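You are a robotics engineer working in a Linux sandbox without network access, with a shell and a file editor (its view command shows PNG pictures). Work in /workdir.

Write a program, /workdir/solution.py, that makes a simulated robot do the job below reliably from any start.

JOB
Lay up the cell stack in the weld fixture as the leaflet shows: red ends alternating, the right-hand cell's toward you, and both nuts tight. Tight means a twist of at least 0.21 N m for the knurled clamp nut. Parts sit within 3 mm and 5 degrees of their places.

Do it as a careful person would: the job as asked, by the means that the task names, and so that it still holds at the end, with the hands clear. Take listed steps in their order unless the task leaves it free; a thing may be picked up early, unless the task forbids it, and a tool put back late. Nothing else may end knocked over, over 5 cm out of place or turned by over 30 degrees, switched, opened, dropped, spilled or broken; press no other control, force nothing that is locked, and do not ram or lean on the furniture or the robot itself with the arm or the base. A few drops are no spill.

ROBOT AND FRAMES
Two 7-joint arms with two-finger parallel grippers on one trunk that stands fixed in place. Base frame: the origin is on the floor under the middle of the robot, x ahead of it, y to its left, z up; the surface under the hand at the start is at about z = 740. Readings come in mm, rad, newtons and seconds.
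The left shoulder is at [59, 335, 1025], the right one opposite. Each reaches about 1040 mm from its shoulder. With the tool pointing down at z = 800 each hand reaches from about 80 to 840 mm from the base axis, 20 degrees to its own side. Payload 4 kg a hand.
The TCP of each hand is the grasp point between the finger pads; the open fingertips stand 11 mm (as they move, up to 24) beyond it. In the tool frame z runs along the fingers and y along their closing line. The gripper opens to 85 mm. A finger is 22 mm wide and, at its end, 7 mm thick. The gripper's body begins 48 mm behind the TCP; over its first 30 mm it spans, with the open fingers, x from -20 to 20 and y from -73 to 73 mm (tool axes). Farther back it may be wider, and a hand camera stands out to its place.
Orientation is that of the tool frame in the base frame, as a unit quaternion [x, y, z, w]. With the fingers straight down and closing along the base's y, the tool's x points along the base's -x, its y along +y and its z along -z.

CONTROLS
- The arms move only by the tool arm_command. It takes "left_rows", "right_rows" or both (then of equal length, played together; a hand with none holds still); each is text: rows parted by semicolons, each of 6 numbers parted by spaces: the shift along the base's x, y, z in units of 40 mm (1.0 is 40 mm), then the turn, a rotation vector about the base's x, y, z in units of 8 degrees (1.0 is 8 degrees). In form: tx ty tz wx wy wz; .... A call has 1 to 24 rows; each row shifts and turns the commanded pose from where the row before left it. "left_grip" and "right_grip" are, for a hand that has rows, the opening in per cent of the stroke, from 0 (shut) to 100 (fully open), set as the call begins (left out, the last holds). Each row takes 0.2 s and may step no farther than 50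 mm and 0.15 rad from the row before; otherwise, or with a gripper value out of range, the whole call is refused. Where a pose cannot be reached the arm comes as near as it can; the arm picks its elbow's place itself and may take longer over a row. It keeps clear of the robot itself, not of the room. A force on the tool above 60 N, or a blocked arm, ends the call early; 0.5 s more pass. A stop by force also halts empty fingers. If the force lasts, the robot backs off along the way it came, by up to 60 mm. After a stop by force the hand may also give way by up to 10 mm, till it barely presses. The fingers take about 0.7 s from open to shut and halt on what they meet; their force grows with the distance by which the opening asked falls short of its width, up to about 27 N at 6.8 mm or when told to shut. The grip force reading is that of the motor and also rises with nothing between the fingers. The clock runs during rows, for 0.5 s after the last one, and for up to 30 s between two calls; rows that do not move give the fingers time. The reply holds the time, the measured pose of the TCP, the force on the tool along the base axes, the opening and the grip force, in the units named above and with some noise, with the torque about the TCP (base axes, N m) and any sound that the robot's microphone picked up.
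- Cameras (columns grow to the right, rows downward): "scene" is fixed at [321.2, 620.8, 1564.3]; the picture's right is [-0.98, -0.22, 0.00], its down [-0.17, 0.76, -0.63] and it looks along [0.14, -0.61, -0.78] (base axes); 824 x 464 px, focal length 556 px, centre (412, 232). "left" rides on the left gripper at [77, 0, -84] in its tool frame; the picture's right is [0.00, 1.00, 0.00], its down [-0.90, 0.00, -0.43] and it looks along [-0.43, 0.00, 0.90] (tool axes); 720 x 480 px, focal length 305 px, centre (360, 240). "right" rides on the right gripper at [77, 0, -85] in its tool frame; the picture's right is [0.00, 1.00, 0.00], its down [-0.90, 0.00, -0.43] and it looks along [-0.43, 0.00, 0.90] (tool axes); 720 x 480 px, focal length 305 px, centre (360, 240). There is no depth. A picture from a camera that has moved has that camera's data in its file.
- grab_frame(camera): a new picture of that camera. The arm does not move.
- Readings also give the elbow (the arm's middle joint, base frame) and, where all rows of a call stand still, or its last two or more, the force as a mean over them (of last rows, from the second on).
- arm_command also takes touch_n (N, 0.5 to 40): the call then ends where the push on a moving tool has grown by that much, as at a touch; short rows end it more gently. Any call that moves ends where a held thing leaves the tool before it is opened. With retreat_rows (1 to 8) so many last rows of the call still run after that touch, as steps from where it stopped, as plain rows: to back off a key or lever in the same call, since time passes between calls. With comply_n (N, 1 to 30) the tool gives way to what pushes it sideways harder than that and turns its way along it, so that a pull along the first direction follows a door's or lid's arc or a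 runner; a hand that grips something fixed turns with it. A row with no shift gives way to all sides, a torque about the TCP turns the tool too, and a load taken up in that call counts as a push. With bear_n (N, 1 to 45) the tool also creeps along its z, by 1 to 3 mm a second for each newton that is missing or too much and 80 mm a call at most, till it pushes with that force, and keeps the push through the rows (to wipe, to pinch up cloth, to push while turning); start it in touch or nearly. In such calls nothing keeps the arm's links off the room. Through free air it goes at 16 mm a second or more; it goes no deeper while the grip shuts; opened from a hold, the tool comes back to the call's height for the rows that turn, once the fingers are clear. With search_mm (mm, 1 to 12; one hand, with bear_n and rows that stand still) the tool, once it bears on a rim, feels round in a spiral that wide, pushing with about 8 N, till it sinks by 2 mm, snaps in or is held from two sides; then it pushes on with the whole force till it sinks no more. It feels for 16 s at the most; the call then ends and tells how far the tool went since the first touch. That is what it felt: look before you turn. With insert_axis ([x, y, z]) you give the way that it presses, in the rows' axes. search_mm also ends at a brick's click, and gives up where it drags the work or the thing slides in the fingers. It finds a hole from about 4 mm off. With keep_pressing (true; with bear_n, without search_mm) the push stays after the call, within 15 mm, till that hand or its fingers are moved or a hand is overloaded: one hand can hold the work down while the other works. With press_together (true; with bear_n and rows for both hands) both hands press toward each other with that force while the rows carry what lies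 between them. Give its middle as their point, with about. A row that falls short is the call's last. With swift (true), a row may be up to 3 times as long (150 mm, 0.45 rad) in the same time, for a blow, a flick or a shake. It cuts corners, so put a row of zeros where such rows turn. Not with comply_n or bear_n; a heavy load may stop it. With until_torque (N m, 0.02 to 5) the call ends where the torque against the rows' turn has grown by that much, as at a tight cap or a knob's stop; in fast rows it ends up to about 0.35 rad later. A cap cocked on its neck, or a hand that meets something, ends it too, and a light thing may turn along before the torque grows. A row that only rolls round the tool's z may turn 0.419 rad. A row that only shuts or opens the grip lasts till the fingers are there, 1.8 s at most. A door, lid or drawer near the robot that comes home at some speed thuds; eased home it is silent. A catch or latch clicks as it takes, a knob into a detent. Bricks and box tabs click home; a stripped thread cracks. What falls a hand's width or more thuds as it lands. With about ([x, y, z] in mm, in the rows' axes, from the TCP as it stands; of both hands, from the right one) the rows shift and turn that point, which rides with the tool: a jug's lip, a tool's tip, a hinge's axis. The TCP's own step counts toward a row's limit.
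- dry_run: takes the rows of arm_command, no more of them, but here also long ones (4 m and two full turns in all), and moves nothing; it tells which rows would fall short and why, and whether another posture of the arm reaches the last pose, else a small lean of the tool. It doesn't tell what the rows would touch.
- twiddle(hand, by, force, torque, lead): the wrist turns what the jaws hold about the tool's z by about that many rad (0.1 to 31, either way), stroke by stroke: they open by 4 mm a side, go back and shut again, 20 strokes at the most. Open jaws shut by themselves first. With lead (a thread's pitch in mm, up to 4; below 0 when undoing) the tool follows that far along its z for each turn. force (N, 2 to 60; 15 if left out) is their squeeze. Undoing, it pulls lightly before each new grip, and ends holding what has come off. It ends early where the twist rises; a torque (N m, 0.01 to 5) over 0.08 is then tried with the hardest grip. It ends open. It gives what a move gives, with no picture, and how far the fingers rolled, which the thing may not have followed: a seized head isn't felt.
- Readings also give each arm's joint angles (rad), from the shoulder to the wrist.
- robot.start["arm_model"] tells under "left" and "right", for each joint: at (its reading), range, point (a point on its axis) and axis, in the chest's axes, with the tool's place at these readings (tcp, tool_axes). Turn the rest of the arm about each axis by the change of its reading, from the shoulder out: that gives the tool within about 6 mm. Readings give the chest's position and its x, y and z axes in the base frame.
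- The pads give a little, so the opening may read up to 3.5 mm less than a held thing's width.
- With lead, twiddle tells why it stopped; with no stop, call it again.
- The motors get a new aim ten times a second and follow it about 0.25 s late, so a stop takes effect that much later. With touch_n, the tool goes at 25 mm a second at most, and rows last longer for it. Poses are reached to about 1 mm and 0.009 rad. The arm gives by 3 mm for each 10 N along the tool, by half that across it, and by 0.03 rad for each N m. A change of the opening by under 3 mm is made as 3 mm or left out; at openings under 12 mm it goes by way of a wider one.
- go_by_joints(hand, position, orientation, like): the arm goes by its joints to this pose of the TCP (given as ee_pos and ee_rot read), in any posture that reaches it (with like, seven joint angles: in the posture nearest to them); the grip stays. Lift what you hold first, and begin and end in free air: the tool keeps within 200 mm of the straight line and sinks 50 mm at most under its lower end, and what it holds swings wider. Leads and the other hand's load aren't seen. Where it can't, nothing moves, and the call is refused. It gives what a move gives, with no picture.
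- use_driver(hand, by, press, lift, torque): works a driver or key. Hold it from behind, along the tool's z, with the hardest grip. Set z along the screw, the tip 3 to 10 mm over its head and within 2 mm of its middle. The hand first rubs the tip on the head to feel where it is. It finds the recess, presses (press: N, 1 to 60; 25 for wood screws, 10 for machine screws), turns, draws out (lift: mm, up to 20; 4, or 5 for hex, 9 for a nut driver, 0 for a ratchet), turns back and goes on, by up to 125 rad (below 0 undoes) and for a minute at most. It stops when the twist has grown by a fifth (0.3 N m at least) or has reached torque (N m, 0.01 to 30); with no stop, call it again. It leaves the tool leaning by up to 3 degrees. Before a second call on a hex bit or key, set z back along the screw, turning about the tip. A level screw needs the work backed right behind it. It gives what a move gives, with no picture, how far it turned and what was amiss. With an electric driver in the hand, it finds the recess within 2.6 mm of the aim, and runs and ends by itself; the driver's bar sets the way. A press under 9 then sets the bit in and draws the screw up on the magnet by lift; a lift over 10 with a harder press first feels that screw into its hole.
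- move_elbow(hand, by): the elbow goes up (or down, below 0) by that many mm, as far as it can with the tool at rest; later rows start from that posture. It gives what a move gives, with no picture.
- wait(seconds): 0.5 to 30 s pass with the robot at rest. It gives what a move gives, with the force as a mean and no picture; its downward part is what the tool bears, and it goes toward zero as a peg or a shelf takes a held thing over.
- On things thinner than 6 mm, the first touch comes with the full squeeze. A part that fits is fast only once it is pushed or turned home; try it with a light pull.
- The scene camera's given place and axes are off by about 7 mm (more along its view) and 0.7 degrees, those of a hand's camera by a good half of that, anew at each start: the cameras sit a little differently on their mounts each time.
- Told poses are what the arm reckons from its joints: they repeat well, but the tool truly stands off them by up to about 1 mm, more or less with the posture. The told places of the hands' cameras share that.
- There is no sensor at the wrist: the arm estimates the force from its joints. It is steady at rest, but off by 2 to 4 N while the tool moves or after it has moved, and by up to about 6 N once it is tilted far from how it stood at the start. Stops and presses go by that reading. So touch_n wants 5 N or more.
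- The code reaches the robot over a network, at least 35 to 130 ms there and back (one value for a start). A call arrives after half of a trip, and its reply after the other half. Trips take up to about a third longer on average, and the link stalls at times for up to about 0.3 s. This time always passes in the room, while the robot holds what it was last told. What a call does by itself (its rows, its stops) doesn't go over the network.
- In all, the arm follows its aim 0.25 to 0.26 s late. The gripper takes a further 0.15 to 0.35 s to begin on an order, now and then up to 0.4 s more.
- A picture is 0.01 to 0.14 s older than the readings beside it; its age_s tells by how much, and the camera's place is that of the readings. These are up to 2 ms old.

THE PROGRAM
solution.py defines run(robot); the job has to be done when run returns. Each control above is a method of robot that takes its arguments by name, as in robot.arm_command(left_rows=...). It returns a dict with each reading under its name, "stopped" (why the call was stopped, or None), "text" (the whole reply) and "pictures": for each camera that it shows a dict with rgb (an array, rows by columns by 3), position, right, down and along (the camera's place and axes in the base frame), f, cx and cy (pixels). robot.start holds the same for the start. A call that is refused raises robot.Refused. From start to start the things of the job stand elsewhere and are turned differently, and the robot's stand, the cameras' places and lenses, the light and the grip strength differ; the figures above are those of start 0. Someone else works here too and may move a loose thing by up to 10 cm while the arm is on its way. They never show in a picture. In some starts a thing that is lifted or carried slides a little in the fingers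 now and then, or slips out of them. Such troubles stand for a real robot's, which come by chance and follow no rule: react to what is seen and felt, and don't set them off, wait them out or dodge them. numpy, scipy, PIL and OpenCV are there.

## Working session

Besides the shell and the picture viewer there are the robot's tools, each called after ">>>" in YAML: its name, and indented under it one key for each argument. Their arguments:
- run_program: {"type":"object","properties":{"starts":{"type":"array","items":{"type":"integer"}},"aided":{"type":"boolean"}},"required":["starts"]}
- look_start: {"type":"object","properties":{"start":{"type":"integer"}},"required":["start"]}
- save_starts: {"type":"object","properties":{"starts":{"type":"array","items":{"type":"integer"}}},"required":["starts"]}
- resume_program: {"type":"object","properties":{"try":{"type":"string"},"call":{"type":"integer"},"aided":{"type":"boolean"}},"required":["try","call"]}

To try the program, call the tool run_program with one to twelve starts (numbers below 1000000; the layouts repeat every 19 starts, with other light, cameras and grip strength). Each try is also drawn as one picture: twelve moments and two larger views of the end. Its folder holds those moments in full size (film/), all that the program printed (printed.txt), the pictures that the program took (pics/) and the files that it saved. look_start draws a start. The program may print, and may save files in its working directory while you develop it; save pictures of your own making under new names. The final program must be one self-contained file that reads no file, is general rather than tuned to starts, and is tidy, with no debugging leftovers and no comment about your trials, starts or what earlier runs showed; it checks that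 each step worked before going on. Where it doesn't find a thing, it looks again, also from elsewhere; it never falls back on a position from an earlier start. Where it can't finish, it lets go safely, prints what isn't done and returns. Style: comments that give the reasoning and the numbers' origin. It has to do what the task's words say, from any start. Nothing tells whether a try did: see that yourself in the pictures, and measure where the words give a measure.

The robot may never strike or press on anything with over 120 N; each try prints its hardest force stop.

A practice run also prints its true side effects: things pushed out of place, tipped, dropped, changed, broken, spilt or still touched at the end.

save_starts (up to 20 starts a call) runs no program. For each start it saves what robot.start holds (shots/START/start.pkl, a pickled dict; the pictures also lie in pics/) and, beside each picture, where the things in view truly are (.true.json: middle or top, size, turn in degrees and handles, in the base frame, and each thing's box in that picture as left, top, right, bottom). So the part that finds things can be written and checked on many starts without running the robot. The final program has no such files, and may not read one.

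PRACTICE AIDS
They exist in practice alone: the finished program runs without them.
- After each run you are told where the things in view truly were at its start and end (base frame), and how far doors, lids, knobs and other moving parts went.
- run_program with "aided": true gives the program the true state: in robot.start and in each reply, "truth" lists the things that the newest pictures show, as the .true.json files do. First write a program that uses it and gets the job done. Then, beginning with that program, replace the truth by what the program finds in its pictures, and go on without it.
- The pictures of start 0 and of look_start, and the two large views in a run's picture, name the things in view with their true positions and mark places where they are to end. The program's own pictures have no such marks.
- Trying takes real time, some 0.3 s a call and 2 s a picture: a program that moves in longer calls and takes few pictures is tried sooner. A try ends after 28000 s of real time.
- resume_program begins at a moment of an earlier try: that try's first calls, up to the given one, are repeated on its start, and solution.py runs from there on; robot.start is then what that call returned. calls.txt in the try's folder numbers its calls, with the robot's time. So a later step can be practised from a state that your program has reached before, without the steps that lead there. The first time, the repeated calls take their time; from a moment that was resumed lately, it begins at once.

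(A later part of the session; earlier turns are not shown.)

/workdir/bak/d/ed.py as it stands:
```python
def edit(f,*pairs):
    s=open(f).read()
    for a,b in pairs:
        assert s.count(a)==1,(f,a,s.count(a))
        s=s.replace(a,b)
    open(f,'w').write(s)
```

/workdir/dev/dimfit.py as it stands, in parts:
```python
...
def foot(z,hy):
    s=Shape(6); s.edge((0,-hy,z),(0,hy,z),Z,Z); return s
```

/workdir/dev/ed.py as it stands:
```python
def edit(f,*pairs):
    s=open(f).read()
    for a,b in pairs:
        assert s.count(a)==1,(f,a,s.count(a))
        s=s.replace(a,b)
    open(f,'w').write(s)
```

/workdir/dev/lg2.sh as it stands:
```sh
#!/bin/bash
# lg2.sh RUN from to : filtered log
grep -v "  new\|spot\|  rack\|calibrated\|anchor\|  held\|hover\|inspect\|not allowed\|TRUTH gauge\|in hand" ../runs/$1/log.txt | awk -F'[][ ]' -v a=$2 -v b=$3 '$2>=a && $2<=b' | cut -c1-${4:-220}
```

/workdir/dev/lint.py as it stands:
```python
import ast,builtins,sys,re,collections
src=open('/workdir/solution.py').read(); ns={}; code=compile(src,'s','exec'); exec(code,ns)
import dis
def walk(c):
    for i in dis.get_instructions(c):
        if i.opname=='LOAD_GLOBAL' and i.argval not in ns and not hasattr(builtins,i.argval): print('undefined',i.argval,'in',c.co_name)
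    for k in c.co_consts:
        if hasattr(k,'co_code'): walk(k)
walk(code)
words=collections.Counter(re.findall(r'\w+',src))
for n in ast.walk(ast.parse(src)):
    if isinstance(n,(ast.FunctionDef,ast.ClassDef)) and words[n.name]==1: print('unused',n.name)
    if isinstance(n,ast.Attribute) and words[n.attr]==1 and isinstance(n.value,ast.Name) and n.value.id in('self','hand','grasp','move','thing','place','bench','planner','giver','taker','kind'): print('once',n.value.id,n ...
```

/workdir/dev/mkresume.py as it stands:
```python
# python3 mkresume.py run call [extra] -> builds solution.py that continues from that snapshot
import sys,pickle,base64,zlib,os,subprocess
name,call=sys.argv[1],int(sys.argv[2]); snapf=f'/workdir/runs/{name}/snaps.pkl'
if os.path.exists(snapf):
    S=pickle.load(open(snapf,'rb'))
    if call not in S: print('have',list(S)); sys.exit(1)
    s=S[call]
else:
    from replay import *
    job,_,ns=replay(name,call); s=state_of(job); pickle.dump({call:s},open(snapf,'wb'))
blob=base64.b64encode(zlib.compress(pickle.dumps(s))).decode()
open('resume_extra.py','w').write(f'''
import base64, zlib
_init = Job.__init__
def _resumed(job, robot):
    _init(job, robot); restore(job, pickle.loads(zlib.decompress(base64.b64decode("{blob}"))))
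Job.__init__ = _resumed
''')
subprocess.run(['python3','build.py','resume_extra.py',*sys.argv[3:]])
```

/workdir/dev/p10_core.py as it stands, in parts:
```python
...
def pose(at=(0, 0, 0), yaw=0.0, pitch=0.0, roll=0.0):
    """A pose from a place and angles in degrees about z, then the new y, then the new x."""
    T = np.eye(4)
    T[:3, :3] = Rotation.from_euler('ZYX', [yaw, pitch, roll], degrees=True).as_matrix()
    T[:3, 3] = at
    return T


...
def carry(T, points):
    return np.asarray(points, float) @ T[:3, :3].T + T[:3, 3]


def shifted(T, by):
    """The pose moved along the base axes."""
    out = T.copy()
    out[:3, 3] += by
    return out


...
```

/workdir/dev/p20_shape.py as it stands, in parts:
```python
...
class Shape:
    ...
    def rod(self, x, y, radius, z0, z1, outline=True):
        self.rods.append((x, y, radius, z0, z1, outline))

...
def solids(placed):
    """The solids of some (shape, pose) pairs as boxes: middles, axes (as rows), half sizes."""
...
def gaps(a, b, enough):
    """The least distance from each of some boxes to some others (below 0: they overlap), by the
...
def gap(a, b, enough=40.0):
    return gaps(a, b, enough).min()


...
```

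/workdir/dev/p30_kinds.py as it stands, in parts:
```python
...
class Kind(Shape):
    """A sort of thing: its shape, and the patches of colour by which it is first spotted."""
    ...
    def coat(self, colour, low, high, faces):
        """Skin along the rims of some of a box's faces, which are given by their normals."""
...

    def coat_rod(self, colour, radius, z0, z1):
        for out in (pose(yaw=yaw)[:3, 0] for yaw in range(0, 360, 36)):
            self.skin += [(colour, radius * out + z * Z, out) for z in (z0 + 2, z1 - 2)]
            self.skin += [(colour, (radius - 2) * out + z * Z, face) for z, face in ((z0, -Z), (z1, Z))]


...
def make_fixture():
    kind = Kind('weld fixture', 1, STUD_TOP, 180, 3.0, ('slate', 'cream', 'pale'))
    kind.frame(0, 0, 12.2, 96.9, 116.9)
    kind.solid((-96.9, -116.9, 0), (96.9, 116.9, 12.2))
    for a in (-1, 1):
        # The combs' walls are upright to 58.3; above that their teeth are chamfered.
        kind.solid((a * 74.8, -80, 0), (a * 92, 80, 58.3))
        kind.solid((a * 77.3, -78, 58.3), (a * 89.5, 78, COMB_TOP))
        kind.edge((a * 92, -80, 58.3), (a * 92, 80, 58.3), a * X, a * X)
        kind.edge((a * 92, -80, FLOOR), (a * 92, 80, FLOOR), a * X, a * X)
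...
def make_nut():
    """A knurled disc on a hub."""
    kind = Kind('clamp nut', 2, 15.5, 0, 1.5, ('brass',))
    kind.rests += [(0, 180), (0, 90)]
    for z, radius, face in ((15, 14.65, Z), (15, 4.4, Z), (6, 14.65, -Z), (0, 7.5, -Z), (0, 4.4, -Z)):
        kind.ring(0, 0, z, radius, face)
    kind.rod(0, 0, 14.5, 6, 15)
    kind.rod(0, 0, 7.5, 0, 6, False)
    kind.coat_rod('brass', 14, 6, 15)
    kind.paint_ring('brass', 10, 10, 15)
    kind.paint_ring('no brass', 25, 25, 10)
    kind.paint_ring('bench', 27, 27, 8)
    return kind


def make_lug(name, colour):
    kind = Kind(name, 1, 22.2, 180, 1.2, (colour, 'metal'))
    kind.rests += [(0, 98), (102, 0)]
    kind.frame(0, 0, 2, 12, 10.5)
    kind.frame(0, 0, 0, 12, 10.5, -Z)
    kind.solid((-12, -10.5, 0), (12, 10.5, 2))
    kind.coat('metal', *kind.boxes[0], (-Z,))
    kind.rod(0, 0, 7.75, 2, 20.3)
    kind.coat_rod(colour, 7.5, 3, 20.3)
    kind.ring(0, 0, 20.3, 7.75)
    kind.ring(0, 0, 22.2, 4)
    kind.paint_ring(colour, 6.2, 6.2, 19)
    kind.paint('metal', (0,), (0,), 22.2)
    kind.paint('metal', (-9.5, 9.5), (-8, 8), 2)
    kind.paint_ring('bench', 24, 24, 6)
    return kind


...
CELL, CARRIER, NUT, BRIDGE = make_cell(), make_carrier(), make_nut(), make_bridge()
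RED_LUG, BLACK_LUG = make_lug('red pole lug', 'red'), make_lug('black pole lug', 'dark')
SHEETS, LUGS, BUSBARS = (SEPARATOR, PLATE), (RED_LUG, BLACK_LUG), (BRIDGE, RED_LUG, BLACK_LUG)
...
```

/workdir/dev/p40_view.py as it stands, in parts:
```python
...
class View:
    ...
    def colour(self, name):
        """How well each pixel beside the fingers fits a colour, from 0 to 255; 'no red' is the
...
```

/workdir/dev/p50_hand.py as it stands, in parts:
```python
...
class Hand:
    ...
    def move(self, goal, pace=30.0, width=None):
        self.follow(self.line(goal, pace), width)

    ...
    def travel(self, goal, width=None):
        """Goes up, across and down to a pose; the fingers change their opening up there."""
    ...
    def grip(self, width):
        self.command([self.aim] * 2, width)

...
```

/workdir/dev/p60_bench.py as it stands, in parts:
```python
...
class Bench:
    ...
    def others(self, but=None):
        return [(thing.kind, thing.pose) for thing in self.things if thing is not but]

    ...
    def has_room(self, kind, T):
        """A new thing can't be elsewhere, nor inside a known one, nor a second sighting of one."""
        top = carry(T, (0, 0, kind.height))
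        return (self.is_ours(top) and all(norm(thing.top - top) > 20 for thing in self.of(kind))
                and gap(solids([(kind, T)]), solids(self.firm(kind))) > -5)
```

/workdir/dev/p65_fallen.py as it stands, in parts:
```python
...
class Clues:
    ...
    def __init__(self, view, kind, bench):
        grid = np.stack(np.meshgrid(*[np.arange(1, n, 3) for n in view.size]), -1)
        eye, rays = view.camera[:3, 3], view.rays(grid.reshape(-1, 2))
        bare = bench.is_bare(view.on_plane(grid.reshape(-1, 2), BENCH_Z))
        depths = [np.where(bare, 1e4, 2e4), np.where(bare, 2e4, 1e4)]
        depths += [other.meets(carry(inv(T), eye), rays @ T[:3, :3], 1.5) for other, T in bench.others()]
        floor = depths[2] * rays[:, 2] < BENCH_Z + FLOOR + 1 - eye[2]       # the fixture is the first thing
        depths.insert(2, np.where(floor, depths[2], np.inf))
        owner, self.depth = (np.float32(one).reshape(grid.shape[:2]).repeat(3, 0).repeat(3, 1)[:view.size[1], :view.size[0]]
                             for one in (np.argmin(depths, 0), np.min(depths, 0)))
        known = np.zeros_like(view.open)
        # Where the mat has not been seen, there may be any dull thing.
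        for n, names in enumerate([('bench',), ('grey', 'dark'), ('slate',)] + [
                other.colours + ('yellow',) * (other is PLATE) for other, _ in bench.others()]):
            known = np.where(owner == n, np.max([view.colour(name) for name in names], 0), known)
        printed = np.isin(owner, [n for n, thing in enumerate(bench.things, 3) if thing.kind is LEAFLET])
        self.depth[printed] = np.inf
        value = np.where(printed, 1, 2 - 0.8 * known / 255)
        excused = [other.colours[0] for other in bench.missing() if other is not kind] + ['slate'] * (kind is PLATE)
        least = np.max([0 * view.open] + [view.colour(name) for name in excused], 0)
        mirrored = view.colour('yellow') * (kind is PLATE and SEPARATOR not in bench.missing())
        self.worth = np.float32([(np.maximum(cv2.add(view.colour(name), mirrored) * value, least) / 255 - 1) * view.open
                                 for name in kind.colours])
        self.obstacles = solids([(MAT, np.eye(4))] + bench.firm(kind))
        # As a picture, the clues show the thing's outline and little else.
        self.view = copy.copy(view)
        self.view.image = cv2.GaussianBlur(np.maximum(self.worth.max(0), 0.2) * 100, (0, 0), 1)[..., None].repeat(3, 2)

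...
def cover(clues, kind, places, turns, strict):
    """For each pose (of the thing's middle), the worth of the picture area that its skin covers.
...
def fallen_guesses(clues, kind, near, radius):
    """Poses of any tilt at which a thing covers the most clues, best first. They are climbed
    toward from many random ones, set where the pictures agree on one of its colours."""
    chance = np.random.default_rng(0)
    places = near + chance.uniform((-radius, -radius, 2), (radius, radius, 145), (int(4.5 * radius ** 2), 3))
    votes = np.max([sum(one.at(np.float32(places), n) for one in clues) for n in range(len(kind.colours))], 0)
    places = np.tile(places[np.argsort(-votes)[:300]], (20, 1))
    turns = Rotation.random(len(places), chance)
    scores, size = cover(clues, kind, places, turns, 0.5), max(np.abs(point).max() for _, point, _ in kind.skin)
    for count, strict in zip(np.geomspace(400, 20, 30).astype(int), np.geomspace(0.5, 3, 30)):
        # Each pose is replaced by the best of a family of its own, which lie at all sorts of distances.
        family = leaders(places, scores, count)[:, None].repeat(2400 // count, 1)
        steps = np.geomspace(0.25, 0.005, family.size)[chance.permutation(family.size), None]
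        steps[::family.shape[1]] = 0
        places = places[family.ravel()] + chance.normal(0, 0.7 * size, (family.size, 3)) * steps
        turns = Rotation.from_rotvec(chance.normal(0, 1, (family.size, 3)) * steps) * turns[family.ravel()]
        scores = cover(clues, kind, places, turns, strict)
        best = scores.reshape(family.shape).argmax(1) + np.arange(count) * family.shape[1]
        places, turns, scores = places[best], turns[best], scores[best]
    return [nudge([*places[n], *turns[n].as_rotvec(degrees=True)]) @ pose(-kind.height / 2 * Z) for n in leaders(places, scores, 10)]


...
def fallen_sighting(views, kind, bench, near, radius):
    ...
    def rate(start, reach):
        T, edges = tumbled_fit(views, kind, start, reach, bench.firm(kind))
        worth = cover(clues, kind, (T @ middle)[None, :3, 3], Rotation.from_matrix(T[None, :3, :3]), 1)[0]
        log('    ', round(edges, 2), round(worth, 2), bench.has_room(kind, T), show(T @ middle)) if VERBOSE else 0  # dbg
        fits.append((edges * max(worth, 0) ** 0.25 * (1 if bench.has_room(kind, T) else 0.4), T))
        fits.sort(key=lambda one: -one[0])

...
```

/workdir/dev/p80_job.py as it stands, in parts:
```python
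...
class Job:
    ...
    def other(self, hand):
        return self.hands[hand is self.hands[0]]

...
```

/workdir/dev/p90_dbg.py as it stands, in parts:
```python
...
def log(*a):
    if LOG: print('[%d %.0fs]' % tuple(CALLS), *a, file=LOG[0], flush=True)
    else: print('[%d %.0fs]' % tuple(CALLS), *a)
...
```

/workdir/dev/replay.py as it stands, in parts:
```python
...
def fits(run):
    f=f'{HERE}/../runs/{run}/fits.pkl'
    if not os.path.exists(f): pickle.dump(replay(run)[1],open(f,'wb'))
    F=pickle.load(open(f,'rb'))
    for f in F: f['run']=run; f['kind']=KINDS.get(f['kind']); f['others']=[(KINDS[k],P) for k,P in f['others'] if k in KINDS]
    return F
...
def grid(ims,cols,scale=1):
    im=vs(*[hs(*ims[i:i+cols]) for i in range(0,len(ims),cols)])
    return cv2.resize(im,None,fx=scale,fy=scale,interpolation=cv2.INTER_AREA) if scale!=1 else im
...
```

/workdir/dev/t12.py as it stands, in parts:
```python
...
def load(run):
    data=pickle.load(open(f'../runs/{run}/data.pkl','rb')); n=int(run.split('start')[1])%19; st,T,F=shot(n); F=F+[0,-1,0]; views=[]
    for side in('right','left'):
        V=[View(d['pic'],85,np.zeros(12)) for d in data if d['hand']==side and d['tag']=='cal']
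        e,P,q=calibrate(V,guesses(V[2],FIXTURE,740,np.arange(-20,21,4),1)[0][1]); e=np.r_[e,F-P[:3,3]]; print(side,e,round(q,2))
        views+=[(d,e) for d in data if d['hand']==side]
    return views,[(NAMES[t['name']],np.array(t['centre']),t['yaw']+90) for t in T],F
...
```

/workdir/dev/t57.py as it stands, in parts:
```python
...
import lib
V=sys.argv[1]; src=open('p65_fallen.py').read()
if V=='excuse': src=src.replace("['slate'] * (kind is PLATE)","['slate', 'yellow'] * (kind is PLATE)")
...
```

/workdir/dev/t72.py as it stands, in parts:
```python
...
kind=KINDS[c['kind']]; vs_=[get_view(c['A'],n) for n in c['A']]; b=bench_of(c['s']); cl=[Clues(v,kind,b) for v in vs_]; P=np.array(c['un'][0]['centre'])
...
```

View /workdir/v/m.png

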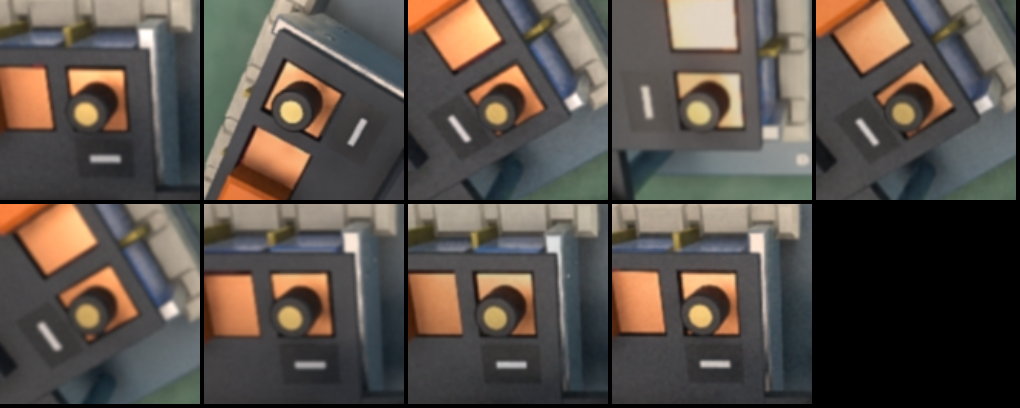

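```bash
cd /workdir/dev; cat > /tmp/e.py <<'E'
from ed import edit
edit('p65_fallen.py',
('''        owner, self.depth = (np.float32(one).reshape(grid.shape[:2]).repeat(3, 0).repeat(3, 1)[:view.size[1], :view.size[0]]
                             for one in (np.argmin(depths, 0), np.min(depths, 0)))
        known = np.zeros_like(view.open)
''','''        # Red is only on small labels.
        reds = [carry(T, points) for other, T in bench.others() for name, points in other.patches if name == 'red']
        labels = KDTree(np.concatenate(reds + [[eye]])).query(eye + rays * np.min(depths, 0)[:, None])[0] < 11
        owner, self.depth, labels = (np.float32(one).reshape(grid.shape[:2]).repeat(3, 0).repeat(3, 1)[:view.size[1], :view.size[0]]
                                     for one in (np.argmin(depths, 0), np.min(depths, 0), labels))
        known = np.zeros_like(view.open)
'''),
('''np.max([view.colour(name) for name in names], 0), known)''','''np.max([view.colour(name) * (labels if name == 'red' else 1) for name in names], 0), known)'''))
E
PYTHONPATH=. python3 /tmp/e.py; head -22 p10*.py
```

```text
import collections
import contextlib
import copy
import functools
import itertools
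import math

import cv2
import numpy as np
from scipy.spatial.transform import Rotation

X, Y, Z = np.eye(3)


# ---------------------------------------------------------------- poses (4 x 4, mm)

def pose(at=(0, 0, 0), yaw=0.0, pitch=0.0, roll=0.0):
    """A pose from a place and angles in degrees about z, then the new y, then the new x."""
    T = np.eye(4)
    T[:3, :3] = Rotation.from_euler('ZYX', [yaw, pitch, roll], degrees=True).as_matrix()
    T[:3, 3] = at
    return T
```

```bash
cd /workdir/dev; sed -i 's/^from scipy.spatial.transform import Rotation/from scipy.spatial import KDTree\nfrom scipy.spatial.transform import Rotation/' p10_core.py; python3 t64.py 0 1 lug 2>&1 | grep -v Warn; python3 t72.py 033_start50:924 2>&1 | grep -v "Warn\|def show" | tail -14 | head -12; python3 -c "
import pickle;print(sorted(pickle.load(open('../runs/033_start48/snaps.pkl','rb'))))"; grep -n "bridge \|lug  " ../runs/033_start48/log.txt | grep cost | cut -c1-60
cat > x_farm.py <<'E'
# dev only: lets small parts fall over the stack, again and again
FARM = dict(kinds={'bridge busbar': 3, 'red pole lug': 2, 'black pole lug': 4}, rng=np.random.default_rng(5))
MOST_TROUBLES = 30
_line_up = Job.line_up
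def _line_up2(job, move, offset):
    hand, name, rng = move.hand, move.thing.kind.name, FARM['rng']
    if FARM['kinds'].get(name, 0) > 0:
        FARM['kinds'][name] -= 1
        by = np.r_[rng.uniform(-1, 1, 2) * rng.choice([4, 12, 30]), rng.uniform(25, 55)]
        hand.travel(shifted(move.goal @ hand.hold, by)); log('INJECT drop', name, by)
        hand.grip(hand.width + 12); hand.grip(0); log('INJECT did not fall')
    return _line_up(job, move, offset)
Job.line_up = _line_up2
E
```

```text
red pole  neg 030_start47:710 old 0.04 new 0.05  11s
red pole  BAD 033_start50:924 old 0.1 new 0.18 (array([491., -78., 858.]), 4, [491.0, -75.0, 862.0], 90) 14s
red pole  neg 033_start50:959 old 0.0 new 0.02  7s
red pole  BAD 033_start50:1011 old 0.12 new 0.11 (array([402.,  71., 891.]), 62, [491.0, -75.0, 862.0], 90) 17s
(489.90 -73.91 856.83 | -24.54 18.09 -150.94) [0.04]
(491.68 -76.53 854.04 | -18.35 -34.79 120.34) [0.04]
(490.13 -76.94 854.75 | 22.25 -3.12 -3.85) [0.04]
(493.25 -76.50 857.47 | -1.20 -1.49 25.44) [0.04]
(567.41 -87.81 750.56 | -2.18 0.54 83.31) [0.02]
(569.02 -87.86 750.07 | -5.19 0.20 57.96) [0.02]
(555.96 -82.20 780.98 | -152.21 -81.56 60.73) [0.02]
(557.61 -82.96 778.93 | -96.14 50.38 -3.02) [0.02]
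(549.08 -81.75 790.86 | 106.46 -48.50 178.18) [0.02]
(545.72 -82.12 800.01 | 104.55 -10.79 -168.12) [0.02]
(np.float64(0.5127580444137455), np.float64(0.06606070354228402), np.float64(-0.063208049541094), np.True_, '(491.25 -74.73 861.46 | 89.95 -6.64 6.13)')
(np.float64(0.511086418854547), np.float64(0.0689145349588419), np.float64(-0.060601922089125224), np.True_, '(491.25 -74.78 861.45 | 89.81 -7.27 6.18)')
[36, 65, 78, 194, 221, 252, 279, 283, 288, 293, 298, 303, 317, 353, 385, 415, 422, 438, 454, 470, 490, 519, 523, 528, 532, 536, 551, 583, 587, 601, 663, 683, 705, 744, 775, 814, 818, 823, 837, 876, 907, 933, 963, 978, 1017, 1021, 1026, 1030, 1034, 1039]
379:[824 2167s] far left bridge   left cost 2.1 place side [
387:[847 2209s] far left bridge   left cost 2.1 place side [
412:[878 2250s] far right bridge   right cost 2.2 place side
437:[908 2283s] near bridge   right cost 2.2 place side [ 0 
454:[934 2312s] black lug   right cost 2.4 place side [  0  
479:[965 2350s] red lug   left cost 1.9 place side [  0   0 
487:[988 2391s] red lug   left cost 2.0 place side [  0   0 
```

```bash
cd /workdir/dev; cat > /tmp/e.py <<'E'
from ed import edit
edit('p30_kinds.py',
('''    def coat_rod(self, colour, radius, z0, z1):
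        for out in (pose(yaw=yaw)[:3, 0] for yaw in range(0, 360, 36)):
            self.skin += [(colour, radius * out + z * Z, out) for z in (z0 + 2, z1 - 2)]
            self.skin += [(colour, (radius - 2) * out + z * Z, face) for z, face in ((z0, -Z), (z1, Z))]
''','''    def coat_rod(self, colour, radius, z0, z1, ends):
        """Skin round a rod, and on its ends, which are given by their heights and normals."""
        for out in (pose(yaw=yaw)[:3, 0] for yaw in range(0, 360, 36)):
            self.skin += [(colour, radius * out + z * Z, out) for z in (z0 + 2, z1 - 2)]
            self.skin += [(colour, (radius - 2) * out + z * Z, face) for z, face in ends]
'''),
("kind.coat_rod('brass', 14, 6, 15)","kind.coat_rod('brass', 14, 6, 15, ((6, -Z), (15, Z)))"),
('''    kind.coat('metal', *kind.boxes[0], (-Z,))
    kind.rod(0, 0, 7.75, 2, 20.3)
    kind.coat_rod(colour, 7.5, 3, 20.3)
''','''    kind.rod(0, 0, 7.75, 2, 20.3)
    kind.coat_rod(colour, 7.2, 7, 20.3, ())
    kind.coat_rod('metal', 10, 0, 0, ((0, -Z),))
'''))
E
echo; grep -n "def coat_rod" -A5 p30*.py
```

```text
38:    def coat_rod(self, colour, radius, z0, z1):
39-        for out in (pose(yaw=yaw)[:3, 0] for yaw in range(0, 360, 36)):
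40-            self.skin += [(colour, radius * out + z * Z, out) for z in (z0 + 2, z1 - 2)]
41-            self.skin += [(colour, (radius - 2) * out + z * Z, face) for z, face in ((z0, -Z), (z1, Z))]
42-
43-
```

```bash
cd /workdir/dev; cat > /tmp/e.py <<'E'
from ed import edit
edit('p30_kinds.py',
('''            self.skin += [(colour, (radius - 2) * out + z * Z, face) for z, face in ((z0, -Z), (z1, Z))]
''','''
    def coat_disc(self, colour, radius, z, face):
        self.skin += [(colour, radius * pose(yaw=yaw)[:3, 0] + z * Z, face) for yaw in range(0, 360, 36)]
'''),
("    kind.coat_rod('brass', 14, 6, 15)\n","    kind.coat_rod('brass', 14, 6, 15)\n    kind.coat_disc('brass', 12, 6, -Z)\n    kind.coat_disc('brass', 12, 15, Z)\n"),
('''    kind.coat('metal', *kind.boxes[0], (-Z,))
    kind.rod(0, 0, 7.75, 2, 20.3)
    kind.coat_rod(colour, 7.5, 3, 20.3)
''','''    kind.coat('metal', *kind.boxes[0], (-Z,))
    kind.coat_disc('metal', 7, 0, -Z)
    kind.rod(0, 0, 7.75, 2, 20.3)
    kind.coat_rod(colour, 7.2, 6, 20.3)
'''))
E
PYTHONPATH=. python3 /tmp/e.py; python3 t64.py 0 1 lug 2>&1 | grep -v Warn; python3 t72.py 033_start50:924 2>&1 | grep -v "Warn\|def show" | tail -14 | head -12; python3 mkresume.py 033_start48 814 x_farm.py; python3 lint.py
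```

```text
red pole  neg 030_start47:710 old 0.04 new 0.09  14s
red pole  BAD 033_start50:924 old 0.1 new 0.34 (array([492., -76., 861.]), 84, [491.0, -75.0, 862.0], 90) 14s
red pole  neg 033_start50:959 old 0.0 new 0.01  6s
red pole  OK  033_start50:1011 old 0.12 new 0.32  24s
(491.52 -75.54 862.66 | -96.37 12.78 -173.14) [0.2]
(492.21 -75.37 863.01 | 177.64 -83.17 -79.36) [0.2]
(492.31 -75.17 862.22 | 118.13 76.28 33.44) [0.2]
(491.34 -75.56 862.56 | 97.43 -11.15 3.11) [0.2]
(597.28 0.97 845.07 | 158.31 6.92 -164.01) [0.06]
(352.69 124.22 890.90 | -120.65 61.93 -0.12) [0.04]
(355.98 119.84 891.90 | -114.32 -43.09 43.45) [0.04]
(355.98 116.91 895.09 | 108.42 -63.51 -168.95) [0.04]
(347.22 131.86 887.20 | 104.95 36.91 -141.89) [0.04]
(308.48 -222.87 770.74 | -146.04 -44.58 -163.24) [0.03]
(np.float64(0.5127580444137455), np.float64(0.18300919544766903), np.float64(0.14342830121725275), np.True_, '(491.25 -74.73 861.46 | 89.95 -6.64 6.13)')
(np.float64(0.511086418854547), np.float64(0.18348860816482315), np.float64(0.14339015570202224), np.True_, '(491.25 -74.78 861.45 | 89.81 -7.27 6.18)')
2635 lines
unused run
unused __getattr__
```

>>> resume_program:
  try: "033_start48"
  call: 814
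  aided: true

```text
start 48: the program ran to its end; ended at 5361 s after 1016 calls; force stops 0; side effects: none; picture: runs/034_start48/film.png
truly, at the start (base frame, mm): prismatic cell middle [556.0, 338.0, 792.0], turned -127.0 degrees; prismatic cell middle [582.0, 234.0, 793.0], turned -90.0 degrees; prismatic cell middle [582.0, 176.0, 793.0], turned -90.0 degrees; prismatic cell middle [582.0, 118.0, 793.0], turned -90.0 degrees; pressure plate middle [592.0, -245.0, 788.0], turned -90.0 degrees; pressure plate middle [592.0, -405.0, 788.0], turned -90.0 degrees; insulating separator middle [592.0, -284.0, 786.0], turned -90.0 degrees; insulating separator middle [592.0, -326.0, 786.0], turned -90.0 degrees; insulating separator middle [592.0, -364.0, 786.0], turned -90.0 degrees; busbar carrier middle [407.0, -334.0, 753.0], turned -94.0 degrees; bridge busbar middle [409.0, 332.0, 750.0], turned 128.0 degrees; bridge busbar middle [456.0, 231.0, 750.0], turned -58.0 degrees; bridge busbar middle [383.0, 102.0, 750.0], turned 43.0 degrees; black pole lug middle [390.0, 43.0, 751.0], turned -178.0 degrees; red pole lug middle [398.0, 210.0, 751.0], turned -64.0 degrees; knurled clamp nut middle [374.0, -63.0, 748.0], turned 156.0 degrees
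truly, at the end (base frame, mm): prismatic cell middle [546.0, -19.0, 801.0], turned -90.0 degrees; prismatic cell middle [547.0, -49.0, 801.0], turned 90.0 degrees; prismatic cell middle [547.0, -111.0, 801.0], turned 90.0 degrees; prismatic cell middle [548.0, -80.0, 801.0], turned -90.0 degrees; pressure plate middle [547.0, -1.0, 796.0], turned -90.0 degrees; pressure plate middle [547.0, -128.0, 796.0], turned -90.0 degrees; insulating separator middle [547.0, -65.0, 794.0], turned -90.0 degrees; insulating separator middle [546.0, -35.0, 794.0], turned -90.0 degrees; insulating separator middle [548.0, -95.0, 794.0], turned -90.0 degrees; busbar carrier middle [547.0, -65.0, 858.0], turned -90.0 degrees; bridge busbar middle [491.0, -65.0, 859.0], turned 90.0 degrees; bridge busbar middle [602.0, -95.0, 859.0], turned -90.0 degrees; bridge busbar middle [601.0, -34.0, 859.0], turned 90.0 degrees; black pole lug middle [495.0, -16.0, 865.0], turned 80.0 degrees; red pole lug middle [492.0, -110.0, 860.0], turned -90.0 degrees; knurled clamp nut middle [547.0, -161.0, 862.0], turned 141.0 degrees
Trouble: the bridge busbar slipped out of the fingers
Trouble: the bridge busbar slipped out of the fingers
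Trouble: the bridge busbar slipped out of the fingers
Trouble: the black pole lug slipped out of the fingers
Trouble: the black pole lug slipped out of the fingers
Trouble: the red pole lug slipped out of the fingers
Trouble: the red pole lug slipped out of the fingers
Trouble: no black pole lug was found
Trouble: no black pole lug was found
Trouble: no black pole lug was found
Giving up: a step could not be finished
Not in place: black lug
```

```bash
cd /workdir/dev; ./lg2.sh 034_start48 0 1100 230 | grep -v "  way\|gripped\|  fed" | head -60
```

```text
[1 0s] far left bridge   right cost 3.4 place side [  0   0  20   0   0 180] w 16 depth 12.5 lean 0 (382.20 102.34 738.66 | -0.00 0.05 133.61) -> (601.75 -34.60 848.80 | 0.00 0.00 179.89)
[13 2176s] INJECT drop bridge busbar [ 7.32  7.39 33.57]
[15 2178s] TROUBLE the bridge busbar slipped out of the fingers
[24 2200s]   sighting bridge busbar [610.04 -26.71 740.  ] 0.55 (611.56 -27.48 852.21 | -0.14 -0.18 0.12) TRUTH (array([-0.53,  0.45,  1.79]), 0, 90.0)
[25 2200s] far left bridge RESCUE  right cost 2.2 place side [ 0  0 20  0  0  0] w 16 depth 12.5 lean 0 (611.56 -27.48 852.21 | -0.14 -0.18 0.12) -> (601.75 -34.60 848.80 | 0.00 0.00 -0.11)
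[32 2224s]   TRUTH lifted off [-0.1   0.29  1.42] tilt 0 mine 0.5
[34 2226s] INJECT drop bridge busbar [-10.71  -2.8   37.25]
[36 2229s] TROUBLE the bridge busbar slipped out of the fingers
[45 2250s]   sighting bridge busbar [590.95 -37.47 740.  ] 0.58 (590.60 -38.07 852.61 | 0.28 0.18 -179.84) TRUTH (array([0.43, 0.02, 1.39]), 0, 90.0)
[46 2250s] far left bridge RESCUE  right cost 2.1 place side [  0   0  20   0   0 180] w 16 depth 12.5 lean 0 (590.60 -38.07 852.61 | 0.28 0.18 -179.84) -> (601.75 -34.60 848.80 | 0.00 0.00 179.89)
[53 2274s]   TRUTH lifted off [ 0.28 -0.27  1.29] tilt 0 mine 0.3
[54 2275s] INJECT drop bridge busbar [-3.64 -3.61 44.57]
[56 2278s] TROUBLE the bridge busbar slipped out of the fingers
[65 2299s]   sighting bridge busbar [597.9  -38.69 740.  ] 0.54 (598.15 -38.48 852.54 | -0.19 0.04 179.87) TRUTH (array([-0.14,  0.51,  1.46]), 0, 90.0)
[66 2299s] far left bridge RESCUE  right cost 2.4 place side [ 0  0 20  0  0 90] w 24 depth 12.5 lean 0 (598.15 -38.48 852.54 | -0.19 0.04 179.87) -> (601.75 -34.60 848.80 | 0.00 0.00 179.89)
[73 2324s]   TRUTH lifted off [-0.39  0.34  1.24] tilt 0 mine 0.2
[89 2338s]   seated [0.7  0.75] 0.72 (0.67 0.02 -0.18 | 0.07 0.01 -0.31) [0.72 0.72]
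[90 2338s] far right bridge   right cost 3.8 place side [ 0  0 20  0  0  0] w 16 depth 12.5 lean 6 (455.33 230.92 739.04 | 0.04 0.18 32.83) -> (601.63 -95.26 848.80 | 0.00 0.00 -0.11)
[115 2372s]   seated [0.76 0.76] 0.76 (0.12 -0.43 -1.33 | -0.17 -0.20 -0.52) [0.76 0.76]
[117 2376s] near bridge   left cost 4.0 place side [ 0  0 20  0  0  0] w 16 depth 12.5 lean 0 (408.58 332.69 738.09 | 0.11 -0.08 38.10) -> (491.69 -64.71 848.80 | 0.00 0.00 -0.11)
[143 2407s]   seated [0.74 0.75] 0.74 (-0.64 -0.12 0.10 | -0.05 -0.57 -0.29) [0.74 0.74]
[145 2413s] black lug   right cost 3.0 place side [  0   0  22   0   0 -60] w 16 depth 14.7 lean 0 (389.63 43.21 739.43 | -0.08 0.05 93.13) -> (491.78 -19.21 848.80 | 0.00 0.00 -0.11)
[157 2432s]    !! arm_command stopped in row 10 (right hand): the held thing left the tool; the commanded pose is now the measured one ['heard: thud']
[157 2432s] TROUBLE the black pole lug slipped out of the fingers
[167 2453s] black lug   right cost 3.7 place side [  0   0  22   0   0 120] w 16 depth 14.7 lean 12 (425.94 13.84 738.84 | -0.04 0.01 -132.66) -> (491.78 -19.21 848.80 | 0.00 0.00 179.89)
[179 2474s] INJECT drop black pole lug [ 3.18  2.75 39.79]
[181 2477s] TROUBLE the black pole lug slipped out of the fingers
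[190 2496s]   sighting black pole lug [494.69 -16.42 740.  ] 0.13 (620.65 24.93 806.21 | 179.74 43.39 15.33) TRUTH [([495.0, -16.0, 865.0], 0, 80.0)]
[223 2597s]   sighting black pole lug [626.  20. 740.] 0.23 (637.65 -17.12 809.30 | -95.54 1.48 90.27) TRUTH [([495.0, -16.0, 865.0], 0, 80.0)]
[232 2638s]   sighting black pole lug [626.61 -17.2  740.  ] 0.22 (637.18 -109.29 810.67 | 133.81 -79.32 -132.73) TRUTH [([495.0, -16.0, 865.0], 0, 80.0)]
[241 2680s]   sighting black pole lug [466.  20. 740.] 0.13 (612.10 27.72 809.96 | 169.97 -53.67 -164.65) TRUTH [([495.0, -16.0, 865.0], 0, 80.0)]
[250 2726s]   sighting black pole lug [ 446. -104.  740.] 0.16 (602.44 -160.24 815.65 | 104.10 -15.67 -170.79) TRUTH [([495.0, -16.0, 865.0], 0, 80.0)]
[260 2768s]   sighting black pole lug [ 600.   -149.73  740.  ] 0.2 (637.28 -111.69 808.82 | -132.78 77.16 46.72) TRUTH [([495.0, -16.0, 865.0], 0, 80.0)]
[290 2861s]   sighting black pole lug [298. -12. 740.] 0.1 (445.99 2.08 791.63 | 18.69 0.17 -88.34) TRUTH [([495.0, -16.0, 865.0], 0, 80.0)]
[300 2906s]   sighting black pole lug [ 626. -148.  740.] 0.15 (471.74 -156.86 795.41 | 156.31 -61.03 39.26) TRUTH [([495.0, -16.0, 865.0], 0, 80.0)]
[309 2946s]   sighting black pole lug [446. -28. 740.] 0.17 (296.72 -207.46 749.04 | 33.06 84.77 -146.93) TRUTH [([495.0, -16.0, 865.0], 0, 80.0)]
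[318 2984s]   sighting black pole lug [ 285.65 -207.44  740.  ] 0.15 (439.05 -115.86 802.04 | 145.86 -2.24 91.25) TRUTH [([495.0, -16.0, 865.0], 0, 80.0)]
[320 3008s] red lug   left cost 3.6 place side [  0   0  22   0   0 -30] w 16 depth 14.7 lean 0 (398.12 210.36 739.43 | 0.12 -0.09 25.51) -> (491.60 -110.20 848.80 | 0.00 0.00 -0.11)
[331 3027s] INJECT drop red pole lug [  4.24 -10.54  41.67]
[333 3030s] TROUBLE the red pole lug slipped out of the fingers
[343 3054s]   sighting red pole lug [ 496.19 -121.35  740.  ] 0.42 (495.59 -121.39 852.91 | -0.09 0.34 8.35) TRUTH (array([0.35, 0.36, 0.99]), 0, -82.0)
[376 3154s]   sighting black pole lug [466.  20. 740.] 0.14 (610.51 35.82 809.52 | 120.59 -31.14 -89.34) TRUTH [([495.0, -16.0, 865.0], 0, 80.0)]
[385 3192s]   sighting black pole lug [626.  20. 740.] 0.19 (474.70 26.00 798.31 | -120.36 -69.44 -138.12) TRUTH [([495.0, -16.0, 865.0], 0, 80.0)]
[394 3229s]   sighting black pole lug [477.18  15.37 740.  ] 0.13 (614.68 35.15 798.34 | 86.31 52.45 -39.51) TRUTH [([495.0, -16.0, 865.0], 0, 80.0)]
[403 3270s]   sighting black pole lug [ 446. -100.  740.] 0.11 (286.69 -247.78 741.97 | -148.40 21.20 102.51) TRUTH [([495.0, -16.0, 865.0], 0, 80.0)]
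[434 3359s]   sighting black pole lug [298. -12. 740.] 0.16 (442.55 -15.73 794.54 | -174.90 23.15 178.25) TRUTH [([495.0, -16.0, 865.0], 0, 80.0)]
[443 3394s]   sighting black pole lug [446.86 -16.85 740.  ] 0.21 (298.78 143.97 749.06 | 85.90 0.90 -90.25) TRUTH [([495.0, -16.0, 865.0], 0, 80.0)]
[452 3429s]   sighting black pole lug [298. 108. 740.] 0.08 (455.56 4.22 765.13 | -165.35 89.48 -161.35) TRUTH [([495.0, -16.0, 865.0], 0, 80.0)]
[461 3462s]   sighting black pole lug [446. -24. 740.] 0.07 (448.40 -27.43 775.33 | -74.89 76.51 -76.75) TRUTH [([495.0, -16.0, 865.0], 0, 80.0)]
[463 3480s] red lug RESCUE  right cost 2.1 place side [ 0  0 22  0  0  0] w 16 depth 14.7 lean 0 (495.59 -121.39 852.91 | -0.09 0.34 8.35) -> (491.60 -110.20 848.80 | 0.00 0.00 -0.11)
[470 3492s]   TRUTH lifted off [0.66 0.16 0.47] tilt 0 mine 0.4
[471 3493s] INJECT drop red pole lug [-1.83  3.04 45.38]
[473 3495s] TROUBLE the red pole lug slipped out of the fingers
[482 3517s]   sighting red pole lug [ 489.94 -106.7   740.  ] 0.39 (491.86 -110.44 848.14 | -0.27 0.15 179.44) TRUTH (array([0.17, 0.49, 0.76]), 0, -90.0)
[515 3607s]   sighting black pole lug [466.  20. 740.] 0.16 (613.78 32.88 803.47 | 118.54 25.05 -58.39) TRUTH [([495.0, -16.0, 865.0], 0, 80.0)]
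[524 3642s]   sighting black pole lug [604.3   29.68 740.  ] 0.16 (472.55 26.34 799.29 | 104.11 -22.86 15.16) TRUTH [([495.0, -16.0, 865.0], 0, 80.0)]
[533 3677s]   sighting black pole lug [622.  20. 740.] 0.16 (638.07 -43.17 809.47 | -94.94 -0.09 89.77) TRUTH [([495.0, -16.0, 865.0], 0, 80.0)]
[542 3712s]   sighting black pole lug [627.01 -43.13 740.  ] 0.16 (637.04 -25.09 810.85 | 97.51 35.39 -85.80) TRUTH [([495.0, -16.0, 865.0], 0, 80.0)]
[551 3747s]   sighting black pole lug [ 446. -100.  740.] 0.11 (288.30 -252.00 744.81 | -146.58 37.09 113.35) TRUTH [([495.0, -16.0, 865.0], 0, 80.0)]
[582 3827s]   sighting black pole lug [298. -12. 740.] 0.16 (444.03 -17.22 795.26 | -160.66 -7.87 -96.49) TRUTH [([495.0, -16.0, 865.0], 0, 80.0)]
```

```bash
cd /workdir/dev; cat > /tmp/e.py <<'E'
from ed import edit
edit('p40_view.py',("           'pale':","           'beige': ((-0.1, 0.2), (-0.36, 0.08), (-9, 9)),\n           'pale':"))
edit('p30_kinds.py',("('slate', 'cream', 'pale'))","('slate', 'beige', 'pale'))"))
E
PYTHONPATH=. python3 /tmp/e.py; python3 t64.py make 2>&1 | tail -1; python3 t64.py 0 1 034_ 2>&1 | grep -v "Warn\|def show"; python3 t72.py 034_start48:190 2>&1 | grep -v "Warn\|def show" | tail -14 | head -12
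```

```text
151 Counter({('cell', True): 59, ('separator', True): 32, ('pressure plate', True): 20, ('bridge busbar', True): 11, ('cell', False): 6, ('clamp nut', True): 5, ('clamp nut', False): 4, ('red pole lug', True): 4, ('pressure plate', False): 2, ('busbar carrier', True): 2, ('red pole lug', False): 2, ('black pole lug', True): 2, ('bridge busbar', False): 1, ('black pole lug', False): 1})
bridge bu OK  034_start48:24 old 0.55 new 0.55  9s
bridge bu OK  034_start48:45 old 0.58 new 0.58  9s
bridge bu OK  034_start48:65 old 0.54 new 0.54  9s
black pol BAD 034_start48:190 old 0.13 new 0.11 (array([361., 112., 842.]), 139, [495.0, -16.0, 865.0], 0) 14s
black pol neg 034_start48:223 old 0.23 new 0.19  19s
black pol BAD 034_start48:241 old 0.13 new 0.18 (array([332., 205., 877.]), 125, [495.0, -16.0, 865.0], 0) 14s
red pole  OK  034_start48:343 old 0.42 new 0.42  16s
red pole  OK  034_start48:482 old 0.39 new 0.39  17s
(605.65 19.77 803.85 | -121.64 7.47 58.97) [0.05]
(609.28 18.78 804.17 | -132.91 -2.83 83.72) [0.05]
(608.00 17.88 803.74 | -120.69 4.87 80.23) [0.05]
(609.75 19.10 804.18 | 150.71 -37.03 -151.67) [0.05]
(345.29 101.62 820.29 | -121.70 49.32 144.05) [0.04]
(353.09 100.05 831.10 | -119.25 51.73 142.90) [0.04]
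(353.79 100.73 831.55 | -118.87 48.11 145.05) [0.04]
(355.84 100.41 835.15 | 134.72 -55.21 -48.52) [0.04]
(329.39 -125.27 797.90 | -46.64 38.09 133.65) [0.03]
(331.22 -123.79 800.77 | -56.61 6.34 104.19) [0.03]
(np.float64(0.676113928947864), np.float64(0.05235419987086555), np.float64(-0.03469798825653602), np.True_, '(494.70 -15.84 863.93 | 0.23 -0.15 169.71)')
(np.float64(0.6758726757207361), np.float64(0.0523573719651603), np.float64(-0.034686549072828414), np.True_, '(494.70 -15.84 863.93 | 0.24 -0.15 169.79)')
```

View /workdir/v/m.png

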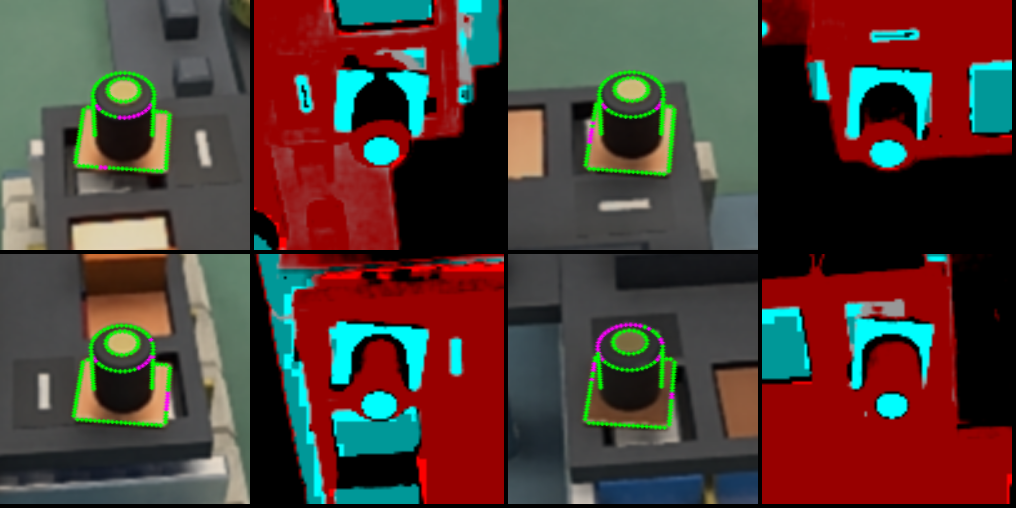

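```bash
cd /workdir/dev; cat > /tmp/e.py <<'E'
from ed import edit
edit('p40_view.py',("           'red':","           'black': ((-0.15, 0.9), (-0.7, 0.28), (-9, -0.25)),\n           'red':"))
edit('p30_kinds.py',
('''def make_lug(name, colour):
    kind = Kind(name, 1, 22.2, 180, 1.2, (colour, 'metal'))
''','''def make_lug(name, colour, side_colour):
    """The sleeve's side mirrors the copper foot."""
    kind = Kind(name, 1, 22.2, 180, 1.2, (side_colour, 'metal'))
'''),
("    kind.coat_rod(colour, 7.2, 6, 20.3)\n","    kind.coat_rod(side_colour, 7.2, 6, 20.3)\n    kind.coat_disc(side_colour, 6.2, 20.3, Z)\n    kind.coat_disc('metal', 2, 22.2, Z)\n"),
("make_lug('red pole lug', 'red'), make_lug('black pole lug', 'dark')","make_lug('red pole lug', 'red', 'red'), make_lug('black pole lug', 'dark', 'black')"))
edit('p65_fallen.py',
('''    toward from many random ones, set where the pictures agree on one of its colours."""
    chance = np.random.default_rng(0)
''','''    toward from many random ones, set where the pictures agree on one of its colours, and where
    there is something for it to lie on."""
    chance, size = np.random.default_rng(0), max(np.abs(point).max() for _, point, _ in kind.skin)
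'''),
('''    places = np.tile(places[np.argsort(-votes)[:300]], (20, 1))
''','''    places = places[np.argsort(-votes)[:3000]]
    afloat = gaps((places, np.tile(np.eye(3), (len(places), 1, 1)), 0 * places), clues[0].obstacles, size) >= size
    places = np.tile(places[np.argsort(afloat, kind='stable')[:300]], (20, 1))
'''),
('''    scores, size = cover(clues, kind, places, turns, 0.5), max(np.abs(point).max() for _, point, _ in kind.skin)
''','''    scores = cover(clues, kind, places, turns, 0.5)
'''),
('''        fits.append((edges * max(worth, 0) ** 0.25 * (1 if bench.has_room(kind, T) else 0.4), T))
''','''        lies = bench.has_room(kind, T) and gap(solids([(kind, T)]), clues[0].obstacles) < 10
        fits.append((edges * max(worth, 0) ** 0.25 * (1 if lies else 0.4), T))
'''))
E
PYTHONPATH=. python3 /tmp/e.py; (python3 t64.py 0 2 lug bridge nut 2>&1 | grep -v "Warn\|def show" > /tmp/o0 &  python3 t64.py 1 2 lug bridge nut 2>&1 | grep -v "Warn\|def show" > /tmp/o1; wait); sleep 15; sort /tmp/o0 /tmp/o1
```

```text
[0 0s]   new clamp nut (348.15 -64.56 733.19 | -0.02 0.04 -0.00) 0.68
[0 0s]   new clamp nut (370.30 -146.60 733.67 | -0.02 -0.03 0.00) 0.64
[0 0s]   new clamp nut (370.31 -147.24 732.61 | -0.01 -0.02 -0.00) 0.71
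[0 0s]   new clamp nut (400.91 -151.23 738.82 | -0.03 0.03 -0.00) 0.7
[0 0s]   new clamp nut (687.83 72.45 733.63 | -0.01 -0.02 0.00) 0.69
[0 0s]   new clamp nut (697.84 55.62 734.33 | -0.01 0.01 -0.00) 0.59
[0 0s]   new clamp nut (698.45 55.66 732.35 | -0.04 -0.03 0.00) 0.59
black pol OK  034_start48:190 old 0.13 new 0.48  12s
black pol OK  034_start48:241 old 0.13 new 0.45  17s
black pol neg 034_start48:223 old 0.23 new 0.14  17s
bridge bu OK  030_start47:574 old 0.51 new 0.57  9s
bridge bu OK  032_start46:144 old 0.42 new 0.42  15s
bridge bu OK  032_start46:270 old 0.4 new 0.40  16s
bridge bu OK  032_start46:279 old 0.4 new 0.40  16s
bridge bu OK  032_start46:576 old 0.2 new 0.42  16s
bridge bu OK  032_start46:585 old 0.42 new 0.42  16s
bridge bu OK  032_start46:601 old 0.21 new 0.42  15s
bridge bu OK  032_start46:610 old 0.23 new 0.39  16s
bridge bu OK  034_start48:24 old 0.55 new 0.55  10s
bridge bu OK  034_start48:45 old 0.58 new 0.58  10s
bridge bu OK  034_start48:65 old 0.54 new 0.54  10s
bridge bu neg 032_start46:135 old 0.18 new 0.39  15s
clamp nut BAD 033_start48:754 old 0.32 new 0.04 (array([462., -28., 793.]), 85, [346.0, -73.0, 755.0], 90) 7s
clamp nut OK  033_start48:619 old 0.47 new 0.45  13s
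clamp nut OK  033_start48:692 old 0.52 new 0.52  8s
clamp nut OK  033_start48:715 old 0.48 new 0.44  12s
clamp nut OK  033_start48:725 old 0.54 new 0.53  9s
clamp nut neg 032_start46:8 old 0.56 new 0.56  9s
clamp nut neg 033_start48:610 old 0.39 new 0.39  12s
clamp nut neg 033_start52:411 old 0.13 new 0.13  13s
clamp nut neg 033_start53:453 old 0.17 new 0.20  12s
red pole  OK  033_start50:1011 old 0.12 new 0.29  14s
red pole  OK  033_start50:924 old 0.1 new 0.30  13s
red pole  OK  034_start48:343 old 0.42 new 0.52  12s
red pole  OK  034_start48:482 old 0.39 new 0.49  11s
red pole  neg 030_start47:710 old 0.04 new 0.08  10s
red pole  neg 033_start50:959 old 0.0 new 0.01  6s
```

```bash
cd /workdir/dev; python3 t64.py 0 1 033_start48:754 2>&1 | grep -v "Warn\|def show"; python3 t72.py 033_start48:754 2>&1 | grep -v "Warn\|def show" | tail -14 | sed -n '1,3p;11,12p'; ./lg2.sh 033_start48 740 790 200 | head
```

```text
clamp nut BAD 033_start48:754 old 0.32 new 0.04 (array([462., -28., 793.]), 85, [346.0, -73.0, 755.0], 90) 6s
(259.55 -226.72 760.23 | 84.86 32.57 -34.99) [0.03]
(258.84 -229.78 754.99 | -89.20 -5.74 139.91) [0.03]
(252.96 -228.43 755.29 | 60.78 0.58 117.92) [0.03]
(np.float64(0.6463987056345192), np.float64(0.02892230462272902), np.float64(-0.1414450701638281), np.True_, '(346.37 -73.63 752.00 | 89.76 -0.05 0.75)')
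(np.float64(0.6460101968167242), np.float64(0.02899843685270797), np.float64(-0.14116167319428263), np.True_, '(346.37 -73.64 752.00 | 89.75 0.00 0.71)')
[742 1799s]   set down (0.30 -0.51 -0.28 | -0.22 0.23 -0.10) [0.1 0.9 3.4]
[754 1823s]   sighting clamp nut [346.69 -72.17 740.  ] 0.32 (346.28 -65.88 751.86 | 87.64 83.66 -1.53) TRUTH (array([-0.39,  0.63,  3.1 ]), 90, -179.0)
[755 1823s] STAGE clamp nut RESCUE  right cost 8.4 place side [ 0  0 16  0  0  0] w 30 depth 11.5 lean 30 (346.28 -65.88 751.86 | 87.64 83.66 -1.53) -> (346.73 -44.42 740.00 | 0.00 0.00 0.00)
[762 1861s]   way False (-0.19 0.37 -0.12 | -0.26 0.07 -0.07) [-1.2  4.5  1.9]
[763 1863s]   gripped 29.3 44.8 [-1.4  4.1  1.1] (-0.54 0.64 -0.26 | -0.24 0.18 0.05)
[765 1866s]   TRUTH lifted off [-3.04  1.77 -1.67] tilt 90 mine 89.4
[773 1895s]   set down (0.38 -0.17 -0.11 | 0.20 0.23 -0.30) [1.3 1.2 2.4]
[776 1898s] right nut   right cost 0.7 place side [   0    0   16    0    0 -150] w 30 depth 11.5 lean 0 (346.73 -44.42 740.00 | 0.00 0.00 0.00) -> (546.50 -160.82 865.00 | 0.00 0.00 -0.11)
[786 1915s]   gripped 28.8 45.0 [-0.3  1.   1.3] (0.01 -0.11 -0.58 | 0.34 -0.03 -0.13)
```

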